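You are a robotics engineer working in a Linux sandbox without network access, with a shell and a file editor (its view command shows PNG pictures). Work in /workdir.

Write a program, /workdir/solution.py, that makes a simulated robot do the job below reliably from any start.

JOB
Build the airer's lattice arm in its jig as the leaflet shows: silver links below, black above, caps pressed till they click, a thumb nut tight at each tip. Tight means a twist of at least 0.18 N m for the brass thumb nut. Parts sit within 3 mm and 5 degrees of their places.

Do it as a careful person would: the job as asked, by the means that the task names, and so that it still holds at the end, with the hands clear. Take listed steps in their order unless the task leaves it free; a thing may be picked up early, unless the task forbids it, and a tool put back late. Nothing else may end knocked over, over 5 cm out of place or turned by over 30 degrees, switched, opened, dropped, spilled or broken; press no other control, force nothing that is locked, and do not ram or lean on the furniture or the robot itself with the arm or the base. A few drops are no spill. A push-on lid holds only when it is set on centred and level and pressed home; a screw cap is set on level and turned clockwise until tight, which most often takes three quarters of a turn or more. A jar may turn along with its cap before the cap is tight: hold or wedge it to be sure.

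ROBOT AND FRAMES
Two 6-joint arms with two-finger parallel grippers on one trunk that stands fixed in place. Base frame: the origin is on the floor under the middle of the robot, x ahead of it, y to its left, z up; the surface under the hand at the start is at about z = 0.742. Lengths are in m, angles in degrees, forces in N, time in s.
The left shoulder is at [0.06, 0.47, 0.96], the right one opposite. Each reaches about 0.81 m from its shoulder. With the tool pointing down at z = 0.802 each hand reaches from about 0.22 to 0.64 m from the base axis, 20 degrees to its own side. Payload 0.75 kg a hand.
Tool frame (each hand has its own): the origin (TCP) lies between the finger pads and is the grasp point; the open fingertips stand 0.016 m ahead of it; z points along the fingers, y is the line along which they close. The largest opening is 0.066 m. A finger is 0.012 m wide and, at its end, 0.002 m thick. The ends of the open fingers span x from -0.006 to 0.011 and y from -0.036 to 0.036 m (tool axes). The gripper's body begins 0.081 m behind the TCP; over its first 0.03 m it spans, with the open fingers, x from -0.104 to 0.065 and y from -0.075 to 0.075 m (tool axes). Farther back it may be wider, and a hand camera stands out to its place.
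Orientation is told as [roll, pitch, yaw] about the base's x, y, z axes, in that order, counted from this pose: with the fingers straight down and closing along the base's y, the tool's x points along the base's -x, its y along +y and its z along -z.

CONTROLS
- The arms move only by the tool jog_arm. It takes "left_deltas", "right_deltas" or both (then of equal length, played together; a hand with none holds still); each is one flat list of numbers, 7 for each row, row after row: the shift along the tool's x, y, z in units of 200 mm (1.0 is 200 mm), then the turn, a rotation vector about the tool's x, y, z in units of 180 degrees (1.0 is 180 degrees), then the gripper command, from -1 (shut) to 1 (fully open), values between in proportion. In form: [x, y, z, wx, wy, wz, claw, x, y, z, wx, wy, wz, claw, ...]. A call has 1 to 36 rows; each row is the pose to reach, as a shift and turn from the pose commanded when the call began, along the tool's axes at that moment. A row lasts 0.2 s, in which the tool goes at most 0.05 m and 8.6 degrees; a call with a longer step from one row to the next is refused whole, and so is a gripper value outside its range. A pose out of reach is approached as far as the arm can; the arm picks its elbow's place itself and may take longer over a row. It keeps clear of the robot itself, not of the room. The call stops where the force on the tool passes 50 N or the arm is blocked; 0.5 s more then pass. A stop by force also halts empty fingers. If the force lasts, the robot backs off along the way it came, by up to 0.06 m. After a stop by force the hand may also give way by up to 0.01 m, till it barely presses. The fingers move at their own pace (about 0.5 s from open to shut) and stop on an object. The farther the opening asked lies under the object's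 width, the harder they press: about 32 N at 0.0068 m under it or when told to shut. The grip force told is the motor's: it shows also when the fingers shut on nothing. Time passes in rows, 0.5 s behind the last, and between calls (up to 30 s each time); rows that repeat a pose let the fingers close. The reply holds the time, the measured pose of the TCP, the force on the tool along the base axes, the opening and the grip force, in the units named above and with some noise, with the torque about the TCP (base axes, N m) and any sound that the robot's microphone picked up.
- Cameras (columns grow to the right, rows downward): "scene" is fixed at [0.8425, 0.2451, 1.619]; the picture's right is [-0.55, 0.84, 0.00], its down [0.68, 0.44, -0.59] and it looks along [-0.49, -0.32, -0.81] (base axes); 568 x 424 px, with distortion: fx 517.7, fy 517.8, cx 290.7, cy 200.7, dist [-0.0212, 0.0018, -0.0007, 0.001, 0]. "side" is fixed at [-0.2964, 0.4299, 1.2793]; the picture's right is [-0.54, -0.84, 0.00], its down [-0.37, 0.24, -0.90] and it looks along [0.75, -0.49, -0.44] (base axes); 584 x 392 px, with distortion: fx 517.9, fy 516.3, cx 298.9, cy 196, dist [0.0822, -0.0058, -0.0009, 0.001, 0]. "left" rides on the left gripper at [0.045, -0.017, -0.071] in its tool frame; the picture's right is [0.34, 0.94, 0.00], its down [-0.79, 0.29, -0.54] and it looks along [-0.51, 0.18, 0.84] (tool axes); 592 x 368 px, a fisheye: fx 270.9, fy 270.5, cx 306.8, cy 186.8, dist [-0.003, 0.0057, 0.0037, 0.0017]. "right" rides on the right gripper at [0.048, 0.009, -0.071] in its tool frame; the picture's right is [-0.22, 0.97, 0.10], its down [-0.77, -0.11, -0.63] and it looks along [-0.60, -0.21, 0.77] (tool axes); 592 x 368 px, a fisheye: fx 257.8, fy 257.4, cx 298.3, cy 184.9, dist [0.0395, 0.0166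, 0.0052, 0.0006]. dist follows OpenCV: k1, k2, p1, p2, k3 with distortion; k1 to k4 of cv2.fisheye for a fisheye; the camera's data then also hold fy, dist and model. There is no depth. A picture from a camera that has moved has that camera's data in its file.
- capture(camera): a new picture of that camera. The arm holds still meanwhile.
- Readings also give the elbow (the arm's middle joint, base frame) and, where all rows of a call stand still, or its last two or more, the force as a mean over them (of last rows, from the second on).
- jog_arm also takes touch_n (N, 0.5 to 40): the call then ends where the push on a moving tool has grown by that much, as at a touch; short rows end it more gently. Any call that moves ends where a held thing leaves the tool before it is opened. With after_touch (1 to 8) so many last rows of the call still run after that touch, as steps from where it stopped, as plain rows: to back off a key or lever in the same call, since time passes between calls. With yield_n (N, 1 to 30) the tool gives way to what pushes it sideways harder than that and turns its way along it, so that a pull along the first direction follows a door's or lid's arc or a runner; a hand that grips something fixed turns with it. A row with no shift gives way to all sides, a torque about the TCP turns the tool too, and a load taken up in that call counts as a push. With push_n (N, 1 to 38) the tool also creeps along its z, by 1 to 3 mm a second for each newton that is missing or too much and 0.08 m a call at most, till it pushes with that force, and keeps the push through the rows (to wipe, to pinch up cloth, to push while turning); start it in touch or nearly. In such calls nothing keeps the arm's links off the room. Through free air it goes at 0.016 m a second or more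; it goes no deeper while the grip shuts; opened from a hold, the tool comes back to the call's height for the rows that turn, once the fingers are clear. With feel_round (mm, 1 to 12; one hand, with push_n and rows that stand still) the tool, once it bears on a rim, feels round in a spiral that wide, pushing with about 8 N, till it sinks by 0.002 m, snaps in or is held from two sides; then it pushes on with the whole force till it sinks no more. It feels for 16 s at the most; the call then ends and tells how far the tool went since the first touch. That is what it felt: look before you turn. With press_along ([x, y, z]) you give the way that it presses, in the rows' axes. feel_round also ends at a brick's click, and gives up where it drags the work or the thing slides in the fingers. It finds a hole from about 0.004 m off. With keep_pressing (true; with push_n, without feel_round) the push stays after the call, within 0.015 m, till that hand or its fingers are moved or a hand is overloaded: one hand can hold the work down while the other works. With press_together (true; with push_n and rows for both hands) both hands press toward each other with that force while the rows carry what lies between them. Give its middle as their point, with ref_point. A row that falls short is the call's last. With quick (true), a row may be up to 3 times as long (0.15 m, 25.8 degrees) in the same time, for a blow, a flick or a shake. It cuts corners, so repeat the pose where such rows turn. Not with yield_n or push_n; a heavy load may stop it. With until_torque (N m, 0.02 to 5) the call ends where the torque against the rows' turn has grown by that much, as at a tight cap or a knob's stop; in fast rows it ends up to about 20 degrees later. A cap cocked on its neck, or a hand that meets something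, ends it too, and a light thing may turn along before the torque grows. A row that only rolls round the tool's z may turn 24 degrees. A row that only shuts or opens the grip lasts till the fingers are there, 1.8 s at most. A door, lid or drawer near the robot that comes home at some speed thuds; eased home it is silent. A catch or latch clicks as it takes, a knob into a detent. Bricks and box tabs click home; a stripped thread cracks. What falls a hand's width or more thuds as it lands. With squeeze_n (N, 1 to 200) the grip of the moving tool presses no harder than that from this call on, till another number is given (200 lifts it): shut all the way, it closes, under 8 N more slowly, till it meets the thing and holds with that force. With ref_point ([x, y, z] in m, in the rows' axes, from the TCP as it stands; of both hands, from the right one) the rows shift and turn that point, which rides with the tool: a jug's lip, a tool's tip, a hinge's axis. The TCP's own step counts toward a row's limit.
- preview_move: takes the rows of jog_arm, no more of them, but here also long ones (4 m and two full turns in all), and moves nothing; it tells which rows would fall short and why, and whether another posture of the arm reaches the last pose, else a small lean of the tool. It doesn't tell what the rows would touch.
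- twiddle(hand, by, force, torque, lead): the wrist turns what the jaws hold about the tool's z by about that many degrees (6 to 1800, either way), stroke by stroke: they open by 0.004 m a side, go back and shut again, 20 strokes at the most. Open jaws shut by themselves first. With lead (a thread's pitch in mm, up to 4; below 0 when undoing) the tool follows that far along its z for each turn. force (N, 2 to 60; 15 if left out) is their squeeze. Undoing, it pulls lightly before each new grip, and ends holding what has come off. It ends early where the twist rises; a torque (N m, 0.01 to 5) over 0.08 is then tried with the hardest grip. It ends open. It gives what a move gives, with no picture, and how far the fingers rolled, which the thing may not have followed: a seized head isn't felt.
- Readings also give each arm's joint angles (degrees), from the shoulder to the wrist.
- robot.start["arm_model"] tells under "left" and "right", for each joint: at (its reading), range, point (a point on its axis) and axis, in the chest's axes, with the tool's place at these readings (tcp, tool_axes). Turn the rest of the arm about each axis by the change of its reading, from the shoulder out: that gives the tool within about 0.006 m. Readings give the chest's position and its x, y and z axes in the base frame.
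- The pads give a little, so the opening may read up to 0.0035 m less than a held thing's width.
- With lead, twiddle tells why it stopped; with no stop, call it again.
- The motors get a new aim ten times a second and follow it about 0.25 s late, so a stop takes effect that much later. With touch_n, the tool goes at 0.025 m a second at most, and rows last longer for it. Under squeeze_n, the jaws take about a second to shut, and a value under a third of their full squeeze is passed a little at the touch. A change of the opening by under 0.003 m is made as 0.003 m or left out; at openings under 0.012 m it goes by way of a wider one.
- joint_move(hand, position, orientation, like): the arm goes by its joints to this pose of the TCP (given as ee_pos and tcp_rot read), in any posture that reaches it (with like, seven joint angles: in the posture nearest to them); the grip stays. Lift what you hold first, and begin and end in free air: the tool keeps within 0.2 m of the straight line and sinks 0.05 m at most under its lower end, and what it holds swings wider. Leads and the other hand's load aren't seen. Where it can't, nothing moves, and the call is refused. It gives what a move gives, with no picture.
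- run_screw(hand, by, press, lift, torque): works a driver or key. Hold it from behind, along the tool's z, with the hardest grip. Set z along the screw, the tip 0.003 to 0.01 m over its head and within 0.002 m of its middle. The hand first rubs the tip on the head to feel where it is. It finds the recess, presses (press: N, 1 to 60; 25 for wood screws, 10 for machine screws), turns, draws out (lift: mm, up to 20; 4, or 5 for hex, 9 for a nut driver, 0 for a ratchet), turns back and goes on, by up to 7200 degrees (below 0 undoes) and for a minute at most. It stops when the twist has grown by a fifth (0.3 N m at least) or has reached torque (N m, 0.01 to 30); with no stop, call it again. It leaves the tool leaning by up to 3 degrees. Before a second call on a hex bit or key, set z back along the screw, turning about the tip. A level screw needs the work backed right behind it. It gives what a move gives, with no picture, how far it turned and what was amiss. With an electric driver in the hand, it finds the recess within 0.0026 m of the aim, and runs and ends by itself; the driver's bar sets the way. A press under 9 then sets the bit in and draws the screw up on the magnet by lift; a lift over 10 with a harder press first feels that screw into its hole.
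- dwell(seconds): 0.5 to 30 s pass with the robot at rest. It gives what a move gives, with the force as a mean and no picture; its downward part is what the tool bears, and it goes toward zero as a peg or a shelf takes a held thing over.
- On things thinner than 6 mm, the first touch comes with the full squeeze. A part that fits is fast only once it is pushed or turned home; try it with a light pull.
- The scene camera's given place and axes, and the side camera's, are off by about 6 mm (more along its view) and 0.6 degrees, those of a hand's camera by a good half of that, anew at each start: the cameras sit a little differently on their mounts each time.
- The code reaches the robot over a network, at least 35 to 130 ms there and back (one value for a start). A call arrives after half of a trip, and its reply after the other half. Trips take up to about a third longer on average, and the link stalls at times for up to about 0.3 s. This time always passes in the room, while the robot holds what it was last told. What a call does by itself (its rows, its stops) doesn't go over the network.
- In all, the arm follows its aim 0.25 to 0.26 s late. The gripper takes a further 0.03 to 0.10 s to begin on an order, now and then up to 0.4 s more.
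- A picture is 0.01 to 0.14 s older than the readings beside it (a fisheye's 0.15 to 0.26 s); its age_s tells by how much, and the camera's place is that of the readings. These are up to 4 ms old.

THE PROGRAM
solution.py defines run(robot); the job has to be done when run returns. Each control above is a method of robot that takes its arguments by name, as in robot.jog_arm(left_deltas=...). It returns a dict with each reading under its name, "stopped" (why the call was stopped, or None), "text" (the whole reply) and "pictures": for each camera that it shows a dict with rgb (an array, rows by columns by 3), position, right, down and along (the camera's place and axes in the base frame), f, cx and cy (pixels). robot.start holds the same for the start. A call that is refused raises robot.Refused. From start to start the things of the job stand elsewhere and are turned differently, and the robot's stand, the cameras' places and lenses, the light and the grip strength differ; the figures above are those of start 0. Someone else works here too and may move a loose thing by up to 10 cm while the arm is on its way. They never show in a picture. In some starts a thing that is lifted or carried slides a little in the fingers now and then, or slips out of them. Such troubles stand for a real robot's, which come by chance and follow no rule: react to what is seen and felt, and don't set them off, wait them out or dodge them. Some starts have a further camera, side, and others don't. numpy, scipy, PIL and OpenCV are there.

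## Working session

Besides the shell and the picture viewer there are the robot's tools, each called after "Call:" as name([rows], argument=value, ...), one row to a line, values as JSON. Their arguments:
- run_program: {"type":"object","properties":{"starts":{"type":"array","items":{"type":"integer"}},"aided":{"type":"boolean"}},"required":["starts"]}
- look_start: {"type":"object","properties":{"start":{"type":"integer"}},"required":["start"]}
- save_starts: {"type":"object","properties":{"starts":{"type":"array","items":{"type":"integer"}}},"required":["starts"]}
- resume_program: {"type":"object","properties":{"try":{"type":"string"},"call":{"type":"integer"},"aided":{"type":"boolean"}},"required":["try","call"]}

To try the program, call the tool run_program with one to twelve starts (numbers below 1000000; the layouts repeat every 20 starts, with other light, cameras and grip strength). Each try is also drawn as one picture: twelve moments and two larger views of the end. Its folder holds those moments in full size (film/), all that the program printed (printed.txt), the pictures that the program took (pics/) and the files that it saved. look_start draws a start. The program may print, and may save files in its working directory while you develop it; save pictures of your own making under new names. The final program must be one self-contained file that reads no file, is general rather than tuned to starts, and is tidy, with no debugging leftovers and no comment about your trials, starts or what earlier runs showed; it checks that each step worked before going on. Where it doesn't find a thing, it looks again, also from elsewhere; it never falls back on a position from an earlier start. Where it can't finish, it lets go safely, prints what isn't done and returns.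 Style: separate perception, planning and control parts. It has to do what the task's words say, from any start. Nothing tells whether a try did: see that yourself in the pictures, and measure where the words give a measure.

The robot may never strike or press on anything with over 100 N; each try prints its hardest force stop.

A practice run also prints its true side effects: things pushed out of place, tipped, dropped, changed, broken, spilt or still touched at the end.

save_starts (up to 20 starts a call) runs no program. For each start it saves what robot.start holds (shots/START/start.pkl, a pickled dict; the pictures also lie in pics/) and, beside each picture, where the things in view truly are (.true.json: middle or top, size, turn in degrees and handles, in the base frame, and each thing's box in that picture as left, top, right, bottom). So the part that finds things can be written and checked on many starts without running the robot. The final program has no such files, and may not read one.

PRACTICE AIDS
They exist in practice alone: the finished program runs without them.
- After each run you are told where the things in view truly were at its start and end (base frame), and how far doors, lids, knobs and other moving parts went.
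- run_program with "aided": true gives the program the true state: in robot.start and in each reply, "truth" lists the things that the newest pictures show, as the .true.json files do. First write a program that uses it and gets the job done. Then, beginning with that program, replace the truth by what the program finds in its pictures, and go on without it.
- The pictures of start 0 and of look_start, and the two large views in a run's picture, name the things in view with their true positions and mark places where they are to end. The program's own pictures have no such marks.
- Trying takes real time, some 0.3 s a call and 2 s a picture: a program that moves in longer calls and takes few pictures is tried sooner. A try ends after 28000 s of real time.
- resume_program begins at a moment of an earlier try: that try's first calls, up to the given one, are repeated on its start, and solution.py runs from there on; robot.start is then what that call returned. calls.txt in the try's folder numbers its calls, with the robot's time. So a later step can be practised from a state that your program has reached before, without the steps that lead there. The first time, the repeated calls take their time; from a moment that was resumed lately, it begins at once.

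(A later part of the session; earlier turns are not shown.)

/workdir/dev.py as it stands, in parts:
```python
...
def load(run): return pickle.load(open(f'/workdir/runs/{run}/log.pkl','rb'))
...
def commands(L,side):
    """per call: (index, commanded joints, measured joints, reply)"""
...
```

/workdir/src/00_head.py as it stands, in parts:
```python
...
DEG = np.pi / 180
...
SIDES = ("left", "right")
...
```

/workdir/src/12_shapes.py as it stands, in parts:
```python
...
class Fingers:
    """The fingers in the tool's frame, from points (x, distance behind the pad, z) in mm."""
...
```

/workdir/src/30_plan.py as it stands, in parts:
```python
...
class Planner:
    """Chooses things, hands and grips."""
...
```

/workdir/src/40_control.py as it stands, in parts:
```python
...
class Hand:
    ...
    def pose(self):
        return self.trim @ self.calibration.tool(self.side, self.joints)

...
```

Call:
run_program(starts=[11,12,13,15,35,6,7,8,9,10,14,16])

```text
start 11: the program ran to its end; ended at 2454 s after 1553 calls; force stops 2, the hardest at 61 N; side effects: none; picture: runs/020_start11/film.png
truly, at the start (base frame, m): long silver link middle [0.452, 0.222, 0.777], turned 87.0 degrees; long silver link middle [0.405, 0.217, 0.777], turned 89.0 degrees; short silver link middle [0.373, 0.227, 0.778], turned 88.0 degrees; short silver link middle [0.34, 0.223, 0.778], turned 84.0 degrees; long black link middle [0.448, -0.387, 0.772], turned 75.0 degrees; long black link middle [0.408, -0.383, 0.772], turned -108.0 degrees; short black link middle [0.361, -0.382, 0.772], turned -88.0 degrees; short black link middle [0.308, -0.378, 0.772], turned 98.0 degrees; red pivot cap middle [0.279, -0.009, 0.763], turned 169.0 degrees;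 red pivot cap middle [0.301, -0.024, 0.763], turned -132.0 degrees; red pivot cap middle [0.266, -0.108, 0.751], turned -1.0 degrees; red pivot cap middle [0.259, -0.143, 0.751], turned 83.0 degrees; red pivot cap middle [0.337, -0.001, 0.763], turned 67.0 degrees; red pivot cap middle [0.342, -0.034, 0.763], turned 8.0 degrees; brass thumb nut middle [0.271, 0.128, 0.756], turned 148.0 degrees; red pivot cap middle [0.345, -0.078, 0.763], turned 65.0 degrees
truly, at the end (base frame, m): long silver link middle [0.432, -0.13, 0.782], turned 129.0 degrees; long silver link middle [0.433, -0.022, 0.782], turned 129.0 degrees; short silver link middle [0.407, -0.211, 0.783], turned 129.0 degrees; short silver link middle [0.457, 0.059, 0.783], turned -51.0 degrees; long black link middle [0.433, -0.022, 0.782], turned 49.0 degrees; long black link middle [0.432, -0.131, 0.782], turned -131.0 degrees; short black link middle [0.412, 0.06, 0.782], turned -131.0 degrees; short black link middle [0.453, -0.212, 0.782], turned 49.0 degrees; red pivot cap middle [0.478, -0.077, 0.79], turned 72.0 degrees; red pivot cap middle [0.389, 0.033, 0.79], turned 164.0 degrees; red pivot cap middle [0.266, -0.108, 0.751], turned -1.0 degrees; red pivot cap middle [0.432, -0.13, 0.79], turned 120.0 degrees; red pivot cap middle [0.48, 0.031, 0.79], turned 33.0 degrees; red pivot cap middle [0.433, -0.022, 0.79], turned -12.0 degrees; brass thumb nut middle [0.271, 0.126, 0.754], turned 148.0 degrees; red pivot cap middle [0.387, -0.075, 0.79], turned 62.0 degrees
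102 the left hand was stopped: stopped in row 10 (left hand): the held thing left the tool; the commanded pose is now the measured one
242 the short silver link did not go down in its place
329 the short silver link did not go down in its place
678 the left hand was stopped: stopped in row 1 (left hand): the force on the tool passed its limit at 50 N (the readings are from after the stop); the commanded pose is now the measured one
864 the cap did not go down in its place
873 the left hand was stopped: out of reach
921 the left hand was stopped: stopped in row 1 (left hand): the force on the tool passed its limit at 61 N (the readings are from after the stop); the commanded pose is now the measured one
989 the right hand was stopped: out of reach
1429 the right hand was stopped: out of reach
1439 the right hand was stopped: out of reach
1449 the right hand was stopped: out of reach
1459 the right hand was stopped: out of reach
1469 the right hand was stopped: out of reach
1479 the right hand was stopped: out of reach
1489 the right hand was stopped: out of reach
1501 the left hand was stopped: out of reach
1513 the right hand was stopped: out of reach
1525 the left hand was stopped: out of reach
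1537 the right hand was stopped: out of reach
1547 the right hand was stopped: out of reach
Stopped: the right hand was stopped: out of reach.
Not fitted: 1 x cap, 2 x thumb nut.

start 12: the program ran to its end; ended at 1095 s after 605 calls; force stops 0; side effects: none; picture: runs/020_start12/film.png
truly, at the start (base frame, m): long silver link middle [0.453, 0.332, 0.774], turned 97.0 degrees; long silver link middle [0.395, 0.327, 0.774], turned -89.0 degrees; short silver link middle [0.348, 0.322, 0.776], turned -65.0 degrees; short silver link middle [0.3, 0.317, 0.776], turned 96.0 degrees; long black link middle [0.503, -0.288, 0.769], turned -93.0 degrees; long black link middle [0.455, -0.294, 0.769], turned 100.0 degrees; short black link middle [0.414, -0.296, 0.769], turned 84.0 degrees; short black link middle [0.366, -0.299, 0.769], turned -81.0 degrees; red pivot cap middle [0.267, 0.066, 0.75], turned 94.0 degrees; red pivot cap middle [0.305, 0.068, 0.76], turned 90.0 degrees; red pivot cap middle [0.274, -0.055, 0.749], turned 74.0 degrees; red pivot cap middle [0.348, -0.114, 0.76], turned 135.0 degrees; red pivot cap middle [0.335, 0.118, 0.76], turned -163.0 degrees; red pivot cap middle [0.329, 0.045, 0.76], turned 28.0 degrees; brass thumb nut middle [0.323, 0.18, 0.76], turned -173.0 degrees; red pivot cap middle [0.34, -0.001, 0.76], turned 118.0 degrees
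truly, at the end (base frame, m): long silver link middle [0.457, -0.042, 0.782], turned 136.0 degrees; long silver link middle [0.444, 0.081, 0.782], turned -44.0 degrees; short silver link middle [0.44, -0.138, 0.784], turned 136.0 degrees; short silver link middle [0.461, 0.177, 0.784], turned -44.0 degrees; long black link middle [0.445, 0.082, 0.783], turned -124.0 degrees; long black link middle [0.457, -0.042, 0.783], turned 56.0 degrees; short black link middle [0.409, 0.172, 0.783], turned 56.0 degrees; short black link middle [0.493, -0.132, 0.783], turned -124.0 degrees; red pivot cap middle [0.267, 0.066, 0.75], turned 94.0 degrees; red pivot cap middle [0.305, 0.068, 0.76], turned 90.0 degrees; red pivot cap middle [0.274, -0.055, 0.749], turned 74.0 degrees; red pivot cap middle [0.348, -0.114, 0.76], turned 135.0 degrees; red pivot cap middle [0.335, 0.118, 0.76], turned -163.0 degrees; red pivot cap middle [0.329, 0.045, 0.76], turned 28.0 degrees; brass thumb nut middle [0.323, 0.18, 0.76], turned -173.0 degrees; red pivot cap middle [0.34, -0.001, 0.76], turned 118.0 degrees
470 the left hand was stopped: out of reach
480 the left hand was stopped: out of reach
490 the left hand was stopped: out of reach
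502 the right hand was stopped: out of reach
516 the right hand was stopped: out of reach
528 the left hand was stopped: out of reach
540 the right hand was stopped: out of reach
552 the left hand was stopped: out of reach
564 the right hand was stopped: out of reach
576 the left hand was stopped: out of reach
588 the right hand was stopped: out of reach
600 the left hand was stopped: out of reach
Stopped: the left hand was stopped: out of reach.
Not fitted: 8 x cap, 2 x thumb nut.

start 13: the program ran to its end; ended at 1169 s after 647 calls; force stops 0; side effects: none; picture: runs/020_start13/film.png
truly, at the start (base frame, m): long silver link middle [0.534, 0.262, 0.773], turned 91.0 degrees; long silver link middle [0.454, 0.276, 0.773], turned -100.0 degrees; short silver link middle [0.421, 0.268, 0.774], turned 80.0 degrees; short silver link middle [0.371, 0.279, 0.774], turned 85.0 degrees; long black link middle [0.464, -0.324, 0.768], turned 75.0 degrees; long black link middle [0.416, -0.324, 0.768], turned 70.0 degrees; short black link middle [0.369, -0.316, 0.768], turned 71.0 degrees; short black link middle [0.321, -0.313, 0.768], turned 72.0 degrees; red pivot cap middle [0.333, 0.091, 0.758], turned -153.0 degrees; red pivot cap middle [0.312, -0.003, 0.758], turned -14.0 degrees; red pivot cap middle [0.314, -0.103, 0.758], turned -122.0 degrees; red pivot cap middle [0.272, -0.173, 0.747], turned -97.0 degrees; red pivot cap middle [0.379, 0.125, 0.758], turned 47.0 degrees; red pivot cap middle [0.366, -0.001, 0.758], turned -78.0 degrees; brass thumb nut middle [0.382, 0.164, 0.758], turned 148.0 degrees; red pivot cap middle [0.373, -0.047, 0.758], turned -68.0 degrees
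truly, at the end (base frame, m): long silver link middle [0.461, -0.086, 0.779], turned 125.0 degrees; long silver link middle [0.472, 0.03, 0.779], turned -55.0 degrees; short silver link middle [0.504, 0.115, 0.78], turned -55.0 degrees; short silver link middle [0.429, -0.171, 0.78], turned 125.0 degrees; long black link middle [0.462, -0.086, 0.779], turned 45.0 degrees; long black link middle [0.472, 0.03, 0.779], turned 45.0 degrees; short black link middle [0.456, 0.119, 0.779], turned 45.0 degrees; short black link middle [0.478, -0.175, 0.779], turned 45.0 degrees; red pivot cap middle [0.333, 0.091, 0.758], turned -153.0 degrees; red pivot cap middle [0.312, -0.003, 0.758], turned -14.0 degrees; red pivot cap middle [0.314, -0.103, 0.758], turned -122.0 degrees; red pivot cap middle [0.272, -0.173, 0.747], turned -97.0 degrees; red pivot cap middle [0.379, 0.125, 0.758], turned 47.0 degrees; red pivot cap middle [0.366, -0.001, 0.758], turned -78.0 degrees; brass thumb nut middle [0.382, 0.164, 0.758], turned 148.0 degrees; red pivot cap middle [0.373, -0.047, 0.758], turned -68.0 degrees
501 the right hand was stopped: out of reach
511 the right hand was stopped: out of reach
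521 the right hand was stopped: out of reach
531 the right hand was stopped: out of reach
541 the right hand was stopped: out of reach
551 the right hand was stopped: out of reach
561 the right hand was stopped: out of reach
575 the right hand was stopped: out of reach
594 the right hand was stopped: out of reach
608 the right hand was stopped: out of reach
628 the right hand was stopped: out of reach
642 the right hand was stopped: out of reach
Stopped: the right hand was stopped: out of reach.
Not fitted: 8 x cap, 2 x thumb nut.

start 15: the program ran to its end; ended at 4258 s after 2776 calls; force stops 1, the hardest at 50 N; side effects: none; picture: runs/020_start15/film.png
truly, at the start (base frame, m): long silver link middle [0.49, 0.295, 0.764], turned 83.0 degrees; long silver link middle [0.451, 0.284, 0.764], turned 82.0 degrees; short silver link middle [0.4, 0.296, 0.765], turned 77.0 degrees; short silver link middle [0.334, 0.3, 0.765], turned 72.0 degrees; long black link middle [0.484, -0.307, 0.758], turned -81.0 degrees; long black link middle [0.438, -0.308, 0.758], turned 92.0 degrees; short black link middle [0.39, -0.313, 0.758], turned -75.0 degrees; short black link middle [0.343, -0.313, 0.758], turned -59.0 degrees; red pivot cap middle [0.287, 0.126, 0.738], turned -127.0 degrees; red pivot cap middle [0.292, 0.011, 0.738], turned 139.0 degrees; red pivot cap middle [0.323, -0.062, 0.75], turned 117.0 degrees; red pivot cap middle [0.27, -0.166, 0.738], turned -69.0 degrees; red pivot cap middle [0.341, 0.101, 0.75], turned -136.0 degrees; red pivot cap middle [0.358, -0.001, 0.75], turned -61.0 degrees; brass thumb nut middle [0.333, 0.214, 0.749], turned 70.0 degrees; red pivot cap middle [0.359, -0.06, 0.75], turned 84.0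 degrees
truly, at the end (base frame, m): long silver link middle [0.462, -0.074, 0.772], turned 129.0 degrees; long silver link middle [0.464, 0.051, 0.772], turned 129.0 degrees; short silver link middle [0.435, -0.167, 0.773], turned 130.0 degrees; short silver link middle [0.491, 0.144, 0.773], turned -51.0 degrees; long black link middle [0.464, 0.05, 0.772], turned -130.0 degrees; long black link middle [0.463, -0.074, 0.772], turned 50.0 degrees; short black link middle [0.439, 0.144, 0.772], turned -130.0 degrees; short black link middle [0.488, -0.168, 0.772], turned 49.0 degrees; red pivot cap middle [0.516, 0.113, 0.782], turned 171.0 degrees; red pivot cap middle [0.464, 0.051, 0.782], turned 95.0 degrees; red pivot cap middle [0.324, -0.07, 0.75], turned 115.0 degrees; red pivot cap middle [0.355, 0.045, 0.75], turned 109.0 degrees; red pivot cap middle [0.413, 0.114, 0.782], turned -46.0 degrees; red pivot cap middle [0.515, -0.012, 0.783], turned -75.0 degrees; brass thumb nut middle [0.333, 0.214, 0.749], turned 70.0 degrees; red pivot cap middle [0.363, -0.057, 0.75], turned 83.0 degrees
120 the short silver link does not lie as it was seen
519 the right hand was stopped: out of reach
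809 the right hand was stopped: stopped in row 1 (right hand): the force on the tool passed its limit at 50 N (the readings are from after the stop); the commanded pose is now the measured one
952 the cap did not go down in its place
1108 the cap did not go down in its place
1290 the cap did not go down in its place
1465 the cap did not go down in its place
1628 the cap did not go down in its place
1814 the cap did not go down in its place
2012 the cap did not go down in its place
2191 the cap did not go down in its place
2375 the cap did not go down in its place
2554 the cap did not go down in its place
2762 the cap did not go down in its place
Stopped: the cap did not go down in its place.
Not fitted: 5 x cap, 2 x thumb nut.

start 35: the program ran to its end; ended at 1897 s after 1241 calls; force stops 0; side effects: none; picture: runs/020_start35/film.png
truly, at the start (base frame, m): long silver link middle [0.49, 0.295, 0.764], turned 83.0 degrees; long silver link middle [0.451, 0.284, 0.764], turned 82.0 degrees; short silver link middle [0.4, 0.296, 0.765], turned 77.0 degrees; short silver link middle [0.334, 0.3, 0.765], turned 72.0 degrees; long black link middle [0.484, -0.307, 0.758], turned -81.0 degrees; long black link middle [0.438, -0.308, 0.758], turned 92.0 degrees; short black link middle [0.39, -0.313, 0.758], turned -75.0 degrees; short black link middle [0.343, -0.313, 0.758], turned -59.0 degrees; red pivot cap middle [0.287, 0.126, 0.738], turned -127.0 degrees; red pivot cap middle [0.292, 0.011, 0.738], turned 139.0 degrees; red pivot cap middle [0.323, -0.062, 0.75], turned 117.0 degrees; red pivot cap middle [0.253, -0.154, 0.739], turned -128.0 degrees; red pivot cap middle [0.341, 0.101, 0.75], turned -136.0 degrees; red pivot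 cap middle [0.358, -0.001, 0.75], turned -61.0 degrees; brass thumb nut middle [0.333, 0.214, 0.749], turned 70.0 degrees; red pivot cap middle [0.359, -0.06, 0.75], turned 84.0 degrees
truly, at the end (base frame, m): long silver link middle [0.462, -0.075, 0.772], turned 129.0 degrees; long silver link middle [0.464, 0.05, 0.772], turned 129.0 degrees; short silver link middle [0.435, -0.168, 0.773], turned 128.0 degrees; short silver link middle [0.492, 0.142, 0.773], turned -52.0 degrees; long black link middle [0.462, -0.075, 0.772], turned -131.0 degrees; long black link middle [0.463, 0.049, 0.772], turned 49.0 degrees; short black link middle [0.44, 0.144, 0.772], turned -132.0 degrees; short black link middle [0.486, -0.17, 0.772], turned 49.0 degrees; red pivot cap middle [0.517, 0.111, 0.782], turned 168.0 degrees; red pivot cap middle [0.409, -0.136, 0.782], turned 160.0 degrees; red pivot cap middle [0.462, -0.075, 0.782], turned 99.0 degrees; red pivot cap middle [0.515, -0.014, 0.782], turned 156.0 degrees; red pivot cap middle [0.413, 0.113, 0.782], turned -47.0 degrees; red pivot cap middle [0.464, 0.05, 0.782], turned -46.0 degrees; brass thumb nut middle [0.466, 0.174, 0.781], turned 162.0 degrees; red pivot cap middle [0.41, -0.012, 0.782], turned 86.0 degrees
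125 the short silver link does not lie as it was seen
The lattice arm is built: 8 links seated, 8 caps clicked, 2 thumb nuts tight.

start 6: the program ran to its end; ended at 1493 s after 1108 calls; force stops 0; side effects: none; picture: runs/020_start6/film.png
truly, at the start (base frame, m): long silver link middle [0.464, 0.304, 0.772], turned 97.0 degrees; long silver link middle [0.393, 0.316, 0.772], turned 87.0 degrees; short silver link middle [0.358, 0.304, 0.773], turned -84.0 degrees; short silver link middle [0.321, 0.304, 0.773], turned 107.0 degrees; long black link middle [0.522, -0.313, 0.767], turned -76.0 degrees; long black link middle [0.471, -0.322, 0.767], turned -87.0 degrees; short black link middle [0.425, -0.329, 0.767], turned 107.0 degrees; short black link middle [0.378, -0.334, 0.767], turned -62.0 degrees; red pivot cap middle [0.268, 0.105, 0.747], turned -19.0 degrees; red pivot cap middle [0.282, -0.027, 0.747], turned -178.0 degrees; red pivot cap middle [0.329, -0.074, 0.758], turned -12.0 degrees; red pivot cap middle [0.339, -0.107, 0.758], turned -48.0 degrees; red pivot cap middle [0.34, 0.07, 0.758], turned -55.0 degrees; red pivot cap middle [0.327, -0.005, 0.758], turned -153.0 degrees; brass thumb nut middle [0.304, 0.158, 0.758], turned 4.0 degrees; red pivot cap middle [0.365, -0.06, 0.758], turned -50.0 degrees
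truly, at the end (base frame, m): long silver link middle [0.457, 0.049, 0.777], turned 136.0 degrees; long silver link middle [0.468, -0.059, 0.777], turned 136.0 degrees; short silver link middle [0.454, -0.143, 0.779], turned 135.0 degrees; short silver link middle [0.471, 0.133, 0.779], turned -45.0 degrees; long black link middle [0.469, -0.059, 0.778], turned -124.0 degrees; long black link middle [0.457, 0.049, 0.778], turned -124.0 degrees; short black link middle [0.426, 0.129, 0.778], turned 56.0 degrees; short black link middle [0.499, -0.139, 0.778], turned 56.0 degrees; red pivot cap middle [0.496, 0.108, 0.786], turned -33.0 degrees; red pivot cap middle [0.508, 0.0, 0.786], turned 167.0 degrees; red pivot cap middle [0.468, -0.059, 0.786], turned -10.0 degrees; red pivot cap middle [0.519, -0.109, 0.786], turned -55.0 degrees; red pivot cap middle [0.406, 0.099, 0.786], turned -132.0 degrees; red pivot cap middle [0.457, 0.049, 0.786], turned -135.0 degrees; brass thumb nut middle [0.446, 0.158, 0.785], turned -85.0 degrees; red pivot cap middle [0.417, -0.01, 0.786], turned -53.0 degrees
The lattice arm is built: 8 links seated, 8 caps clicked, 2 thumb nuts tight.

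start 7: the program ran to its end; ended at 1605 s after 1170 calls; force stops 0; side effects: none; picture: runs/020_start7/film.png
truly, at the start (base frame, m): long silver link middle [0.504, 0.37, 0.767], turned 83.0 degrees; long silver link middle [0.451, 0.37, 0.767], turned 90.0 degrees; short silver link middle [0.393, 0.353, 0.768], turned 100.0 degrees; short silver link middle [0.35, 0.36, 0.768], turned 90.0 degrees; long black link middle [0.493, -0.236, 0.761], turned -84.0 degrees; long black link middle [0.445, -0.232, 0.761], turned -85.0 degrees; short black link middle [0.398, -0.229, 0.761], turned -60.0 degrees; short black link middle [0.353, -0.235, 0.761], turned 112.0 degrees; red pivot cap middle [0.298, 0.218, 0.741], turned -132.0 degrees; red pivot cap middle [0.313, 0.139, 0.752], turned -145.0 degrees; red pivot cap middle [0.295, 0.051, 0.741], turned -78.0 degrees; red pivot cap middle [0.347, -0.096, 0.752], turned -20.0 degrees; red pivot cap middle [0.363, 0.226, 0.752], turned -175.0 degrees; red pivot cap middle [0.375, 0.127, 0.752], turned -29.0 degrees; brass thumb nut middle [0.322, 0.255, 0.752], turned -117.0 degrees; red pivot cap middle [0.35, 0.014, 0.752], turned 111.0 degrees
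truly, at the end (base frame, m): long silver link middle [0.471, 0.124, 0.774], turned 130.0 degrees; long silver link middle [0.47, 0.003, 0.774], turned 130.0 degrees; short silver link middle [0.445, -0.087, 0.775], turned 129.0 degrees; short silver link middle [0.497, 0.214, 0.775], turned -51.0 degrees; long black link middle [0.471, 0.124, 0.774], turned -130.0 degrees; long black link middle [0.471, 0.004, 0.774], turned -130.0 degrees; short black link middle [0.495, -0.087, 0.774], turned -131.0 degrees; short black link middle [0.447, 0.215, 0.774], turned 49.0 degrees; red pivot cap middle [0.521, 0.064, 0.783], turned -174.0 degrees; red pivot cap middle [0.421, 0.185, 0.783], turned -42.0 degrees; red pivot cap middle [0.42, 0.064, 0.783], turned 162.0 degrees; red pivot cap middle [0.42, -0.056, 0.783], turned -43.0 degrees; red pivot cap middle [0.522, 0.184, 0.783], turned -87.0 degrees; red pivot cap middle [0.471, 0.124, 0.783], turned 59.0 degrees; brass thumb nut middle [0.472, 0.245, 0.782], turned 70.0 degrees; red pivot cap middle [0.47, 0.003, 0.783], turned 95.0 degrees
191 the short silver link does not lie as it was seen
724 the cap does not lie as it was seen
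The lattice arm is built: 8 links seated, 8 caps clicked, 2 thumb nuts tight.

start 8: the program ran to its end; ended at 1732 s after 1186 calls; force stops 0; side effects: none; picture: runs/020_start8/film.png
truly, at the start (base frame, m): long silver link middle [0.471, 0.304, 0.772], turned 103.0 degrees; long silver link middle [0.42, 0.285, 0.772], turned 100.0 degrees; short silver link middle [0.371, 0.279, 0.773], turned 90.0 degrees; short silver link middle [0.339, 0.282, 0.773], turned -89.0 degrees; long black link middle [0.549, -0.29, 0.767], turned -86.0 degrees; long black link middle [0.499, -0.3, 0.767], turned 90.0 degrees; short black link middle [0.448, -0.308, 0.767], turned 72.0 degrees; short black link middle [0.394, -0.315, 0.767], turned -107.0 degrees; red pivot cap middle [0.295, 0.044, 0.747], turned -154.0 degrees; red pivot cap middle [0.307, 0.008, 0.747], turned -4.0 degrees; red pivot cap middle [0.381, -0.072, 0.758], turned 160.0 degrees; red pivot cap middle [0.31, -0.067, 0.747], turned -173.0 degrees; red pivot cap middle [0.382, 0.08, 0.758], turned -177.0 degrees; red pivot cap middle [0.367, -0.013, 0.758], turned 110.0 degrees; brass thumb nut middle [0.313, 0.115, 0.758], turned 48.0 degrees; red pivot cap middle [0.363, -0.049, 0.758], turned 124.0 degrees
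truly, at the end (base frame, m): long silver link middle [0.491, -0.063, 0.778], turned 136.0 degrees; long silver link middle [0.479, 0.049, 0.778], turned 136.0 degrees; short silver link middle [0.475, -0.148, 0.779], turned 135.0 degrees; short silver link middle [0.495, 0.134, 0.779], turned -45.0 degrees; long black link middle [0.48, 0.048, 0.779], turned -124.0 degrees; long black link middle [0.491, -0.062, 0.779], turned 56.0 degrees; short black link middle [0.522, -0.144, 0.778], turned 54.0 degrees; short black link middle [0.448, 0.13, 0.778], turned -125.0 degrees; red pivot cap middle [0.427, 0.1, 0.787], turned 76.0 degrees; red pivot cap middle [0.479, 0.049, 0.787], turned -46.0 degrees; red pivot cap middle [0.543, -0.114, 0.787], turned 160.0 degrees; red pivot cap middle [0.491, -0.063, 0.787], turned -143.0 degrees; red pivot cap middle [0.521, 0.108, 0.787], turned 153.0 degrees; red pivot cap middle [0.531, -0.002, 0.787], turned 109.0 degrees; brass thumb nut middle [0.469, 0.159, 0.786], turned -99.0 degrees; red pivot cap middle [0.439, -0.012, 0.787], turned 120.0 degrees
983 the thumb nut does not lie as it was seen
The lattice arm is built: 8 links seated, 8 caps clicked, 2 thumb nuts tight.

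start 9: the program ran to its end; ended at 1602 s after 1149 calls; force stops 0; side effects: none; picture: runs/020_start9/film.png
truly, at the start (base frame, m): long silver link middle [0.514, 0.27, 0.765], turned -100.0 degrees; long silver link middle [0.465, 0.269, 0.765], turned 66.0 degrees; short silver link middle [0.409, 0.283, 0.766], turned -95.0 degrees; short silver link middle [0.37, 0.29, 0.766], turned 75.0 degrees; long black link middle [0.448, -0.327, 0.76], turned 77.0 degrees; long black link middle [0.405, -0.323, 0.76], turned -99.0 degrees; short black link middle [0.355, -0.313, 0.76], turned -103.0 degrees; short black link middle [0.312, -0.313, 0.76], turned 65.0 degrees; red pivot cap middle [0.32, 0.1, 0.752], turned 85.0 degrees; red pivot cap middle [0.298, -0.021, 0.752], turned -72.0 degrees; red pivot cap middle [0.331, -0.078, 0.752], turned -52.0 degrees; red pivot cap middle [0.295, -0.135, 0.752], turned -156.0 degrees; red pivot cap middle [0.337, 0.051, 0.752], turned 179.0 degrees; red pivot cap middle [0.337, 0.014, 0.752], turned 49.0 degrees; brass thumb nut middle [0.324, 0.168, 0.751], turned 21.0 degrees; red pivot cap middle [0.353, -0.025, 0.752], turned -148.0 degrees
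truly, at the end (base frame, m): long silver link middle [0.452, -0.079, 0.772], turned -55.0 degrees; long silver link middle [0.461, 0.034, 0.772], turned -55.0 degrees; short silver link middle [0.421, -0.162, 0.773], turned 124.0 degrees; short silver link middle [0.492, 0.117, 0.773], turned -56.0 degrees; long black link middle [0.462, 0.034, 0.772], turned 45.0 degrees; long black link middle [0.452, -0.079, 0.772], turned -135.0 degrees; short black link middle [0.445, 0.121, 0.772], turned 45.0 degrees; short black link middle [0.469, -0.166, 0.772], turned 44.0 degrees; red pivot cap middle [0.513, 0.086, 0.781], turned 38.0 degrees; red pivot cap middle [0.41, -0.019, 0.781], turned -79.0 degrees; red pivot cap middle [0.452, -0.079, 0.781], turned -69.0 degrees; red pivot cap middle [0.4, -0.131, 0.781], turned -170.0 degrees; red pivot cap middle [0.419, 0.095, 0.781], turned 103.0 degrees; red pivot cap middle [0.461, 0.034, 0.781], turned 65.0 degrees; brass thumb nut middle [0.471, 0.148, 0.78], turned -49.0 degrees; red pivot cap middle [0.504, -0.027, 0.781], turned -161.0 degrees
The lattice arm is built: 8 links seated, 8 caps clicked, 2 thumb nuts tight.

start 10: the program ran to its end; ended at 1839 s after 1312 calls; force stops 0; side effects: none; picture: runs/020_start10/film.png
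truly, at the start (base frame, m): long silver link middle [0.463, 0.318, 0.78], turned -90.0 degrees; long silver link middle [0.428, 0.33, 0.78], turned 92.0 degrees; short silver link middle [0.394, 0.334, 0.782], turned 96.0 degrees; short silver link middle [0.35, 0.326, 0.782], turned -77.0 degrees; long black link middle [0.499, -0.288, 0.776], turned -82.0 degrees; long black link middle [0.449, -0.286, 0.776], turned -83.0 degrees; short black link middle [0.394, -0.291, 0.776], turned 107.0 degrees; short black link middle [0.346, -0.289, 0.776], turned 87.0 degrees; red pivot cap middle [0.312, 0.102, 0.766], turned 16.0 degrees; red pivot cap middle [0.307, 0.059, 0.766], turned 115.0 degrees; red pivot cap middle [0.302, 0.022, 0.766], turned 53.0 degrees; red pivot cap middle [0.312, -0.155, 0.766], turned 70.0 degrees; red pivot cap middle [0.344, 0.112, 0.766], turned 173.0 degrees; red pivot cap middle [0.341, 0.067, 0.766], turned 160.0 degrees; brass thumb nut middle [0.326, 0.205, 0.766], turned 119.0 degrees; red pivot cap middle [0.346, -0.063, 0.766], turned 120.0 degrees
truly, at the end (base frame, m): long silver link middle [0.46, 0.079, 0.785], turned 132.0 degrees; long silver link middle [0.463, -0.031, 0.785], turned 132.0 degrees; short silver link middle [0.48, 0.162, 0.787], turned -49.0 degrees; short silver link middle [0.443, -0.114, 0.787], turned 131.0 degrees; long black link middle [0.46, 0.079, 0.786], turned -128.0 degrees; long black link middle [0.464, -0.031, 0.786], turned -128.0 degrees; short black link middle [0.489, -0.113, 0.786], turned 52.0 degrees; short black link middle [0.434, 0.162, 0.786], turned -128.0 degrees; red pivot cap middle [0.412, 0.133, 0.794], turned 121.0 degrees; red pivot cap middle [0.508, 0.026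, 0.794], turned 128.0 degrees; red pivot cap middle [0.415, 0.022, 0.794], turned 38.0 degrees; red pivot cap middle [0.419, -0.087, 0.794], turned 58.0 degrees; red pivot cap middle [0.504, 0.135, 0.794], turned 123.0 degrees; red pivot cap middle [0.46, 0.079, 0.794], turned 97.0 degrees; brass thumb nut middle [0.457, 0.189, 0.793], turned 66.0 degrees; red pivot cap middle [0.463, -0.031, 0.794], turned 106.0 degrees
392 the long black link did not go down in its place
The lattice arm is built: 8 links seated, 8 caps clicked, 2 thumb nuts tight.

start 14: the program ran to its end; ended at 3321 s after 2139 calls; force stops 1, the hardest at 50 N; side effects: none; picture: runs/020_start14/film.png
truly, at the start (base frame, m): long silver link middle [0.517, 0.318, 0.777], turned 92.0 degrees; long silver link middle [0.469, 0.326, 0.777], turned 87.0 degrees; short silver link middle [0.422, 0.329, 0.778], turned 66.0 degrees; short silver link middle [0.376, 0.332, 0.778], turned 87.0 degrees; long black link middle [0.481, -0.298, 0.772], turned -91.0 degrees; long black link middle [0.436, -0.301, 0.772], turned -77.0 degrees; short black link middle [0.388, -0.3, 0.772], turned 78.0 degrees; short black link middle [0.337, -0.29, 0.772], turned -92.0 degrees; red pivot cap middle [0.323, 0.11, 0.763], turned -50.0 degrees; red pivot cap middle [0.308, 0.076, 0.751], turned 53.0 degrees; red pivot cap middle [0.291, 0.027, 0.751], turned 46.0 degrees; red pivot cap middle [0.291, -0.077, 0.751], turned 68.0 degrees; red pivot cap middle [0.388, 0.139, 0.763], turned 2.0 degrees; red pivot cap middle [0.384, 0.043, 0.763], turned -132.0 degrees; brass thumb nut middle [0.352, 0.167, 0.762], turned 22.0 degrees; red pivot cap middle [0.366, -0.019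, 0.763], turned -111.0 degrees
truly, at the end (base frame, m): long silver link middle [0.47, -0.044, 0.782], turned 127.0 degrees; long silver link middle [0.477, 0.066, 0.782], turned 126.0 degrees; short silver link middle [0.505, 0.148, 0.784], turned -53.0 degrees; short silver link middle [0.442, -0.126, 0.784], turned 126.0 degrees; long black link middle [0.477, 0.066, 0.783], turned -134.0 degrees; long black link middle [0.47, -0.044, 0.783], turned -134.0 degrees; short black link middle [0.488, -0.128, 0.783], turned -133.0 degrees; short black link middle [0.459, 0.15, 0.783], turned 46.0 degrees; red pivot cap middle [0.434, 0.124, 0.791], turned 39.0 degrees; red pivot cap middle [0.476, 0.066, 0.792], turned 8.0 degrees; red pivot cap middle [0.367, -0.044, 0.763], turned 113.0 degrees; red pivot cap middle [0.291, -0.077, 0.751], turned 68.0 degrees; red pivot cap middle [0.527, 0.119, 0.791], turned 25.0 degrees; red pivot cap middle [0.519, 0.008, 0.792], turned -159.0 degrees; brass thumb nut middle [0.352, 0.167, 0.762], turned 22.0 degrees; red pivot cap middle [0.367, -0.02, 0.763], turned -111.0 degrees
597 the right hand was stopped: stopped in row 1 (right hand): the force on the tool passed its limit at 50 N (the readings are from after the stop); the commanded pose is now the measured one
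725 the cap did not go down in its place
900 the cap did not go down in its place
1062 the cap did not go down in its place
1194 the cap did not go down in its place
1371 the cap did not go down in its place
1514 the cap did not go down in its place
1702 the cap did not go down in its place
1881 the cap did not go down in its place
1883 the left hand was stopped: out of reach
2127 the cap did not go down in its place
Stopped: the cap did not go down in its place.
Not fitted: 6 x cap, 2 x thumb nut.

start 16: the program ran to its end; ended at 1676 s after 1230 calls; force stops 0; side effects: none; picture: runs/020_start16/film.png
truly, at the start (base frame, m): long silver link middle [0.438, 0.397, 0.762], turned 84.0 degrees; long silver link middle [0.392, 0.391, 0.762], turned 94.0 degrees; short silver link middle [0.326, 0.396, 0.763], turned 101.0 degrees; short silver link middle [0.291, 0.388, 0.763], turned 96.0 degrees; long black link middle [0.495, -0.204, 0.757], turned 84.0 degrees; long black link middle [0.442, -0.208, 0.757], turned 92.0 degrees; short black link middle [0.397, -0.217, 0.757], turned -82.0 degrees; short black link middle [0.35, -0.221, 0.757], turned -84.0 degrees; red pivot cap middle [0.263, 0.06, 0.737], turned -71.0 degrees; red pivot cap middle [0.257, 0.112, 0.737], turned -128.0 degrees; red pivot cap middle [0.302, 0.052, 0.748], turned -154.0 degrees; red pivot cap middle [0.305, -0.031, 0.748], turned 163.0 degrees; red pivot cap middle [0.286, 0.218, 0.748], turned 103.0 degrees; red pivot cap middle [0.298, 0.11, 0.748], turned -86.0 degrees; brass thumb nut middle [0.273, 0.292, 0.748], turned -49.0 degrees; red pivot cap middle [0.33, 0.045, 0.748], turned 31.0 degrees
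truly, at the end (base frame, m): long silver link middle [0.445, 0.038, 0.769], turned 136.0 degrees; long silver link middle [0.433, 0.155, 0.769], turned 136.0 degrees; short silver link middle [0.449, 0.244, 0.77], turned -45.0 degrees; short silver link middle [0.43, -0.051, 0.77], turned 135.0 degrees; long black link middle [0.433, 0.154, 0.769], turned 56.0 degrees; long black link middle [0.446, 0.039, 0.769], turned 56.0 degrees; short black link middle [0.478, -0.046, 0.769], turned -125.0 degrees; short black link middle [0.4, 0.24, 0.769], turned 55.0 degrees; red pivot cap middle [0.487, 0.102, 0.778], turned 165.0 degrees; red pivot cap middle [0.379, 0.208, 0.778], turned 141.0 degrees; red pivot cap middle [0.391, 0.091, 0.778], turned 132.0 degrees; red pivot cap middle [0.403, -0.024, 0.778], turned 156.0 degrees; red pivot cap middle [0.476, 0.217, 0.778], turned -152.0 degrees; red pivot cap middle [0.433, 0.155, 0.778], turned -161.0 degrees; brass thumb nut middle [0.422, 0.27, 0.777], turned -159.0 degrees; red pivot cap middle [0.445, 0.038, 0.778], turned -14.0 degrees
The lattice arm is built: 8 links seated, 8 caps clicked, 2 thumb nuts tight.
```

```bash
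cd /workdir && cp -r src src_v3; grep -h "out of reach, app" runs/020_start*/dev.txt | sed -E 's/TEXT jog_arm//; s/hand out of reach, approached as far as the arm can//' | cut -c1-170 | awk 'NR%2' ; cat > t35.py <<'E'
from dev import *
for run in ('020_start11','020_start12','020_start13','020_start14','020_start15'):
    L=load(run)
    for side in SIDES:
        A,C=commands(L,side)
        for i,c,q,r in C:
            if "out of reach" in r['text'] and i%3:
                p=A.pose(c); m=A.pose(q); print(run,i,side,'cmd',p.p*1e3,p.R[:,2],'room',round((p(Fingers.ENVELOPE)-Planner.PLATFORM_EDGE).max(1).min()*1e3),'meas',m.p*1e3,np.round(c/DEG),np.round(q/DEG))
E
python t35.py
```

```text
[873]  ["left : row 1 (row 1: the arm can't take that pose from this posture; short by 0.0 m and 4.0 degrees)", 'stops so far: 1, the hardest at 50 N'] None
[1429]  ["right : row 7 (row 7: the arm would meet the robot's body; short by 0.008 m and 0.0 degrees)", 'stops so far: 2, the hardest at 61 N'] None
[1449]  ["right : row 7 (row 7: the arm would meet the robot's body; short by 0.008 m and 0.0 degrees)", 'stops so far: 2, the hardest at 61 N'] None
[1469]  ["right : row 7 (row 7: the arm would meet the robot's body; short by 0.008 m and 0.0 degrees)", 'stops so far: 2, the hardest at 61 N'] None
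[1489]  ["right : row 7 (row 7: the arm would meet the robot's body; short by 0.008 m and 0.0 degrees)", 'stops so far: 2, the hardest at 61 N'] None
[1513]  ["right : row 7 (row 7: the arm would meet the robot's body; short by 0.009 m and 0.0 degrees)", 'stops so far: 2, the hardest at 61 N'] None
[1537]  ["right : row 7 (row 7: the arm would meet the robot's body; short by 0.008 m and 0.0 degrees)", 'stops so far: 2, the hardest at 61 N'] None
[470]  ["left : row 4 (row 4: the arm would meet the robot's body; short by 0.004 m and 0.0 degrees)"] None
[490]  ["left : row 5 (row 5: the arm would meet the robot's body; short by 0.01 m and 0.0 degrees)"] None
[516]  ["right : row 5 (row 5: the arm would meet the robot's body; short by 0.008 m and 0.0 degrees)"] None
[540]  ["right : row 5 (row 5: the arm would meet the robot's body; short by 0.008 m and 0.0 degrees)"] None
[564]  ["right : row 5 (row 5: the arm would meet the robot's body; short by 0.008 m and 0.0 degrees)"] None
[588]  ["right : row 5 (row 5: the arm would meet the robot's body; short by 0.007 m and 0.0 degrees)"] None
[501]  ["right : row 4 (row 4: the arm would meet the robot's body; short by 0.01 m and 0.0 degrees)"] None
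[521]  ["right : row 4 (row 4: the arm would meet the robot's body; short by 0.008 m and 0.0 degrees)"] None
[541]  ["right : row 4 (row 4: the arm would meet the robot's body; short by 0.01 m and 0.0 degrees)"] None
[561]  ["right : row 4 (row 4: the arm would meet the robot's body; short by 0.009 m and 0.0 degrees)"] None
[594]  ["right : row 4 (row 4: the arm would meet the robot's body; short by 0.009 m and 0.0 degrees)"] None
[628]  ["right : row 4 (row 4: the arm would meet the robot's body; short by 0.009 m and 0.0 degrees)"] None
[1883]  ['left : row 23 (row 23: joint 2 at its end (1 is at the shoulder); short by 0.007 m and 8.0 degrees)', 'stops so far: 1, the hardest at 50 N'] None
020_start11 1501 left cmd [ 255.82 -113.47  782.62] [ 0.37 -0.07 -0.93] room 20 meas [ 254.65 -111.48  783.8 ] [-78.  62.  43.  22.  68. 101.] [-78.  62.  43.  22.  68. 101.]
020_start11 1525 left cmd [ 255.92 -113.37  783.38] [ 0.37 -0.07 -0.93] room 20 meas [ 254.1  -111.87  784.39] [-78.  62.  43.  22.  68. 101.] [-78.  62.  43.  22.  69. 101.]
020_start11 989 right cmd [345.37  37.62 852.28] [ 0.73 -0.41 -0.54] room 42 meas [282.71   7.65 815.17] [ 77.  78.  12. -56. 103.  38.] [ 62.  70.  22.   7. 111.  78.]
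020_start11 1429 right cmd [ 270.42 -109.86  784.71] [ 0.4  -0.09 -0.91] room 36 meas [ 269.85 -108.79  792.82] [ 71.  30. 109. -36.  44. -81.] [ 71.  29. 108. -35.  46. -81.]
020_start11 1439 right cmd [ 268.29 -111.32  783.26] [ 0.39  0.   -0.92] room 25 meas [ 269.93 -111.61  790.25] [ 70.  27. 113. -38.  37. -94.] [ 70.  26. 113. -37.  38. -94.]
020_start11 1459 right cmd [ 268.36 -111.55  783.12] [ 0.39  0.   -0.92] room 25 meas [ 269.65 -112.23  790.5 ] [ 70.  27. 113. -38.  37. -93.] [ 70.  26. 113. -37.  38. -94.]
020_start11 1469 right cmd [ 268.36 -111.62  783.1 ] [ 0.39  0.   -0.92] room 25 meas [ 268.93 -112.6   789.92] [ 70.  27. 113. -38.  37. -94.] [ 70.  26. 113. -37.  38. -95.]
020_start11 1489 right cmd [ 268.1  -111.55  782.87] [ 0.39  0.   -0.92] room 25 meas [ 268.72 -111.94  789.8 ] [ 70.  27. 113. -38.  37. -93.] [ 70.  26. 113. -38.  38. -93.]
020_start11 1513 right cmd [ 267.76 -112.02  782.55] [ 0.39  0.   -0.92] room 24 meas [ 268.44 -112.26  789.76] [ 70.  27. 114. -38.  37. -93.] [ 70.  26. 113. -37.  38. -95.]
020_start11 1537 right cmd [ 267.71 -112.13  782.63] [ 0.4   0.   -0.92] room 24 meas [ 267.73 -112.82  789.65] [ 70.  27. 113. -38.  37. -93.] [ 70.  26. 113. -37.  38. -95.]
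020_start11 1547 right cmd [ 268.02 -111.71  783.25] [ 0.4   0.   -0.92] room 24 meas [ 268.46 -112.3   789.88] [ 70.  27. 113. -38.  37. -93.] [ 70.  26. 113. -37.  38. -94.]
020_start12 470 left cmd [267.28  69.02 779.37] [ 0.51  0.06 -0.86] room 24 meas [266.34  75.02 807.78] [-76.  35. 102.  44.  48.  67.] [-76.  31. 102.  41.  51.  71.]
020_start12 490 left cmd [267.72  68.91 779.13] [ 0.51  0.07 -0.86] room 24 meas [266.07  73.42 807.45] [-76.  36. 101.  43.  48.  67.] [-76.  32. 102.  41.  52.  71.]
020_start12 502 right cmd [258.43  73.67 782.53] [ 0.38  0.05 -0.92] room 22 meas [256.29  73.16 784.8 ] [ 77.  53.  62. -25.  59. -98.] [ 77.  53.  62. -24.  60. -98.]
020_start13 511 right cmd [ 267.95 -173.71  771.38] [ 0.51 -0.04 -0.86] room 26 meas [ 265.77 -178.75  808.09] [ 71.  25. 127. -59.  35. -52.] [ 71.  18. 127. -51.  40. -63.]
020_start13 521 right cmd [ 268.8  -173.3   771.63] [ 0.51 -0.04 -0.86] room 27 meas [ 266.01 -178.44  807.37] [ 70.  25. 127. -59.  35. -53.] [ 71.  18. 127. -52.  39. -62.]
020_start13 541 right cmd [ 268.61 -173.57  771.13] [ 0.5  -0.04 -0.86] room 27 meas [ 265.21 -180.56  808.17] [ 70.  25. 127. -59.  35. -53.] [ 71.  18. 128. -51.  39. -63.]
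020_start13 551 right cmd [ 268.39 -172.85  771.32] [ 0.5  -0.03 -0.86] room 26 meas [ 264.85 -178.68  807.65] [ 70.  25. 127. -59.  35. -53.] [ 71.  18. 128. -51.  39. -63.]
020_start13 575 right cmd [ 269.31 -175.38  757.31] [ 0.17 -0.02 -0.99] room 47 meas [ 268.78 -176.24  759.52] [  59.   25.  122.  -18.   30. -100.] [  59.   25.  122.  -18.   30. -100.]
020_start13 608 right cmd [ 269.31 -175.23  758.3 ] [ 0.18 -0.02 -0.98] room 46 meas [ 268.35 -175.43  760.2 ] [ 60.  25. 122. -19.  30. -99.] [ 60.  25. 122. -19.  31. -99.]
020_start13 628 right cmd [ 267.79 -173.47  772.76] [ 0.51 -0.05 -0.86] room 24 meas [ 264.94 -178.5   807.13] [ 71.  25. 126. -58.  36. -53.] [ 71.  18. 127. -50.  40. -62.]
020_start14 1883 left cmd [340.14  27.28 855.71] [-0.3   0.17 -0.94] room 121 meas [414.79  23.7  811.78] [-55.  58.  37.  -8. 103. -25.] [-56.  70.  21.  14.  99.  60.]
```

```bash
cd /workdir && cat > lg.sh <<'E'
#!/bin/bash
# lg.sh RUN FROM TO [exclude-regex]
awk -F'[][]' -v a=$2 -v b=$3 '$2>=a && $2<=b' runs/$1/dev.txt | grep -v -E "${4:-settle}" | cut -c1-${W:-190}
E
chmod +x lg.sh; ./lg.sh 020_start14 545 600; echo; ./lg.sh 020_start15 770 812
```

```text
[545]   sink [-0.85  0.89 -0.49] [-0.47  0.25  3.95] [-10.4   8.    4.1]
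[546]   sink [-0.85  0.89 -0.49] [-0.48  0.26  4.05] [-3.8  3.2  5.2]
[546] left 0.5 entry 10.3
[547]   press 2 [-0.01  0.07  0.08] [-1.2 -0.1  5.4]
[548]   press 6 [ 0.48 -0.55  0.07] [ 0.2  0.7 11.5]
[549]   press 10 [ 0.64 -0.69 -0.05] [ 2.9 -3.2 12.9]
[550]   press 14 [ 0.49 -0.81  0.2 ] [ 8.9 -7.9 17.7]
[551]   press 18 [ 0.48 -0.89  0.12] [ 5.9 -6.7 18.2]
[552]   press 22 [ 0.55 -0.95  0.13] [ 9.  -9.9 21. ]
[553] TEXT jog_arm ['heard: snap'] None
[553]   press 26 [ 0.82 -1.27  1.03] [ 12.2 -12.5  19.2]
[557] SNAP 11
[557] === PLAN cap right 4.4 lean 30 [-4.16  0.   20.18] True (-90.8 24.9 -6.1 y60.0 t0.0) (46.9 0.1 20.9 y45.0 t0.0)
[560] look right True 151 0.95 [-0.17  0.02 -0.06] [ 0.06  0.05 -0.02]
[560] confirm cap 48 0.96 [ 0.27 -0.77 -0.41] [-0.09 -0.13 -0.  ] [-0. -0. -0.] 0.97
[563] look right True 87 0.83 [ 0.17 -0.31 -0.31] [-0.02  0.06 -0.08]
[563] confirm cap 57 1.0 [ 0.56  0.   -0.43] [ 0.29 -0.06 -0.01] [-0. -0. -0.] 0.89
[569] shut 13.3 14.1 [-0.6  -0.07  0.23]
[571] look right True 64 0.79 [ 0.15 -0.26 -0.17] [-0.    0.04 -0.04]
[571] track 26 1.0 [-0.84  0.22  0.  ] | slid 24 0.92 [-0.32 -0.09 -0.61] [ 0.   -1.06 -0.  ] 
[575] look right True 92 1.0 [-0.3   0.24 -0.18] [ 0.08  0.07 -0.04]
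[575] track 26 1.0 [-0.02  0.08 -0.  ] | slid 26 1.0 [-0.04 -0.06  0.06] [ 0.    0.49 -0.  ] 
[578]   sink [  0.16   0.04 -10.99] [ 0.37  0.12 -0.54] [-6.7 -7.8  2.1]
[579]   sink [ 0.16  0.01 -8.8 ] [ 0.4   0.12 -0.59] [-4.2 -6.2  1.8]
[580]   sink [ 0.21 -0.03 -6.87] [ 0.41  0.1  -0.6 ] [-5.2 -5.3  1.8]
[581]   sink [ 0.1  -0.5  -4.55] [ 0.43  0.21 -1.05] [-6.  -5.2  1.4]
[582]   sink [-0.02 -0.58 -4.28] [ 0.23  0.07 -0.72] [-5.5 -6.6  2.7]
[583]   sink [ 0.02  0.29 -1.33] [ 0.79  0.28 -1.62] [-6.2 -7.9  3.2]
[584]   sink [-1.36 -1.12 -2.18] [ 0.11  0.42 -1.07] [-1.3 -1.7  3.2]
[585]   sink [-1.07 -0.87 -1.19] [-0.18 -0.12 -0.01] [-8.1 -9.4  2.8]
[586]   sink [-0.55 -0.48 -1.16] [-0.27 -0.56  0.61] [-7.1 -8.4  2.3]
[587]   sink [-0.76 -0.72 -1.15] [-0.25 -0.54  0.69] [-7.3 -9.2  3. ]
[588]   sink [-1.24 -1.07 -1.06] [-0.25 -0.45  0.68] [ -8.7 -10.6   5.1]
[588] left 1.1 entry 10.3
[589]   press 2 [0.27 0.38 0.01] [-4.7 -5.4  4. ]
[590]   press 6 [0.39 0.98 0.13] [ 0.  -0.2  8.8]
[591]   press 10 [1.09 1.59 0.16] [ 7.   6.2 14.2]
[592]   press 14 [1.48 2.18 0.22] [ 5.   5.9 14.5]
[593]   press 18 [1.79 2.61 0.53] [11.8 12.3 18.2]
[594]   press 22 [2.21 3.2  0.65] [14.  13.4 21.9]
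[595] TEXT jog_arm ['heard: pop'] None
[595]   press 26 [3.53 4.76 1.34] [12.5 14.9 28.1]
[596]   press 30 [4.03 5.56 1.24] [10.4 12.5 28.6]
[597] TEXT jog_arm ['stops so far: 1, the hardest at 50 N', 'stopped in row 1 (right hand): the force on the tool passed its limit at 50 N (the readings are from after the stop); the command
[597] !!! TROUBLE the right hand was stopped: stopped in row 1 (right hand): the force on the tool passed its limit at 50 N (the readings are from after the stop); the commanded pose is now 
[598] TEXT jog_arm ['stops so far: 1, the hardest at 50 N'] None
[599] TEXT jog_arm ['stops so far: 1, the hardest at 50 N'] None
[600] TEXT jog_arm ['stops so far: 1, the hardest at 50 N'] None

[770] look right True 95 0.95 [ 0.16 -0.23 -0.03] [ 0.03  0.   -0.06]
[770] confirm cap 50 0.91 [ 0.15  0.26 -0.32] [ 0.6  -0.55 -0.  ] [-0. -0. -0.] 0.54
[773] shut 15.1 15.9 [-0.37 -0.44 -0.3 ]
[775] look right True 68 0.94 [ 0.19 -0.15 -0.03] [-0.01  0.   -0.01]
[775] track 24 0.89 [-0.34  0.18  0.  ] | slid 24 0.92 [-0.33 -0.1   0.2 ] [ 0.   -0.64 -0.  ] 
[779] look right True 93 0.95 [-0.34  0.3  -0.12] [ 0.07  0.06 -0.04]
[779] track 27 1.0 [-0.01  0.05 -0.  ] | slid 26 1.0 [-0.08 -0.07  0.18] [-0.  -0.4  0. ] 
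[788]   sink [  0.14  -0.3  -12.46] [-0.16 -0.3   0.75] [-4.3 -3.9  1.3]
[789]   sink [  0.49  -0.42 -11.53] [-0.05 -0.29  0.4 ] [-4.8 -4.7  1.6]
[790]   sink [ 0.86 -0.04 -8.72] [ 0.07 -0.41  0.4 ] [-5.4 -4.8  2.4]
[791]   sink [-0.59 -0.85 -8.51] [-0.11  0.03  0.34] [-1.7 -1.1  2.4]
[792]   sink [-0.21  0.4  -4.03] [ 0.48  0.04 -0.35] [-8.4 -9.3  1.3]
[793]   sink [ 0.11  0.13 -2.28] [-0.07 -0.53  1.34] [-4.4 -5.2  1.7]
[794]   sink [-0.8  -0.63 -1.77] [-0.27 -0.23  1.16] [-2.9 -2.9  1.4]
[795]   sink [-0.87 -0.67 -0.76] [-0.26 -0.24  1.12] [-7.5 -8.   2.6]
[796]   sink [-1.31 -0.92 -0.87] [-0.41 -0.36  1.57] [-1.8 -2.4  2.8]
[797]   sink [-1.32 -1.4  -1.03] [-0.09 -0.23  0.7 ] [ -9.5 -10.4   4. ]
[798]   sink [-1.54 -1.44 -0.95] [ 0.12 -0.24  0.44] [-11.4 -10.8   5.5]
[798] left 1.0 entry 11.5
[799]   press 2 [0.17 0.14 0.07] [-1.9 -1.6  7.5]
[800]   press 6 [0.35 0.43 0.07] [ 0.8  0.  11.1]
[801]   press 10 [0.7  1.08 0.18] [ 3.2  4.1 13.2]
[802]   press 14 [1.47 2.1  0.22] [10.4 10.3 15.2]
[803]   press 18 [1.96 2.65 0.25] [ 7.   6.8 19.9]
[804]   press 22 [2.43 3.25 0.4 ] [10.4 11.1 22.4]
[805]   press 26 [2.94 3.77 0.47] [14.9 14.2 22.1]
[806]   press 30 [3.76 4.78 1.55] [19.3 18.2 22.8]
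[807]   press 34 [3.96 5.08 1.67] [25.2 24.3 28.2]
[808]   press 38 [4.09 5.4  1.95] [25.2 25.4 30.4]
[809] TEXT jog_arm ['stops so far: 1, the hardest at 50 N', 'stopped in row 1 (right hand): the force on the tool passed its limit at 50 N (the readings are from after the stop); the command
[809] !!! TROUBLE the right hand was stopped: stopped in row 1 (right hand): the force on the tool passed its limit at 50 N (the readings are from after the stop); the commanded pose is now 
[810] TEXT jog_arm ['stops so far: 1, the hardest at 50 N'] None
[811] TEXT jog_arm ['stops so far: 1, the hardest at 50 N'] None
[812] TEXT jog_arm ['stops so far: 1, the hardest at 50 N'] None
```

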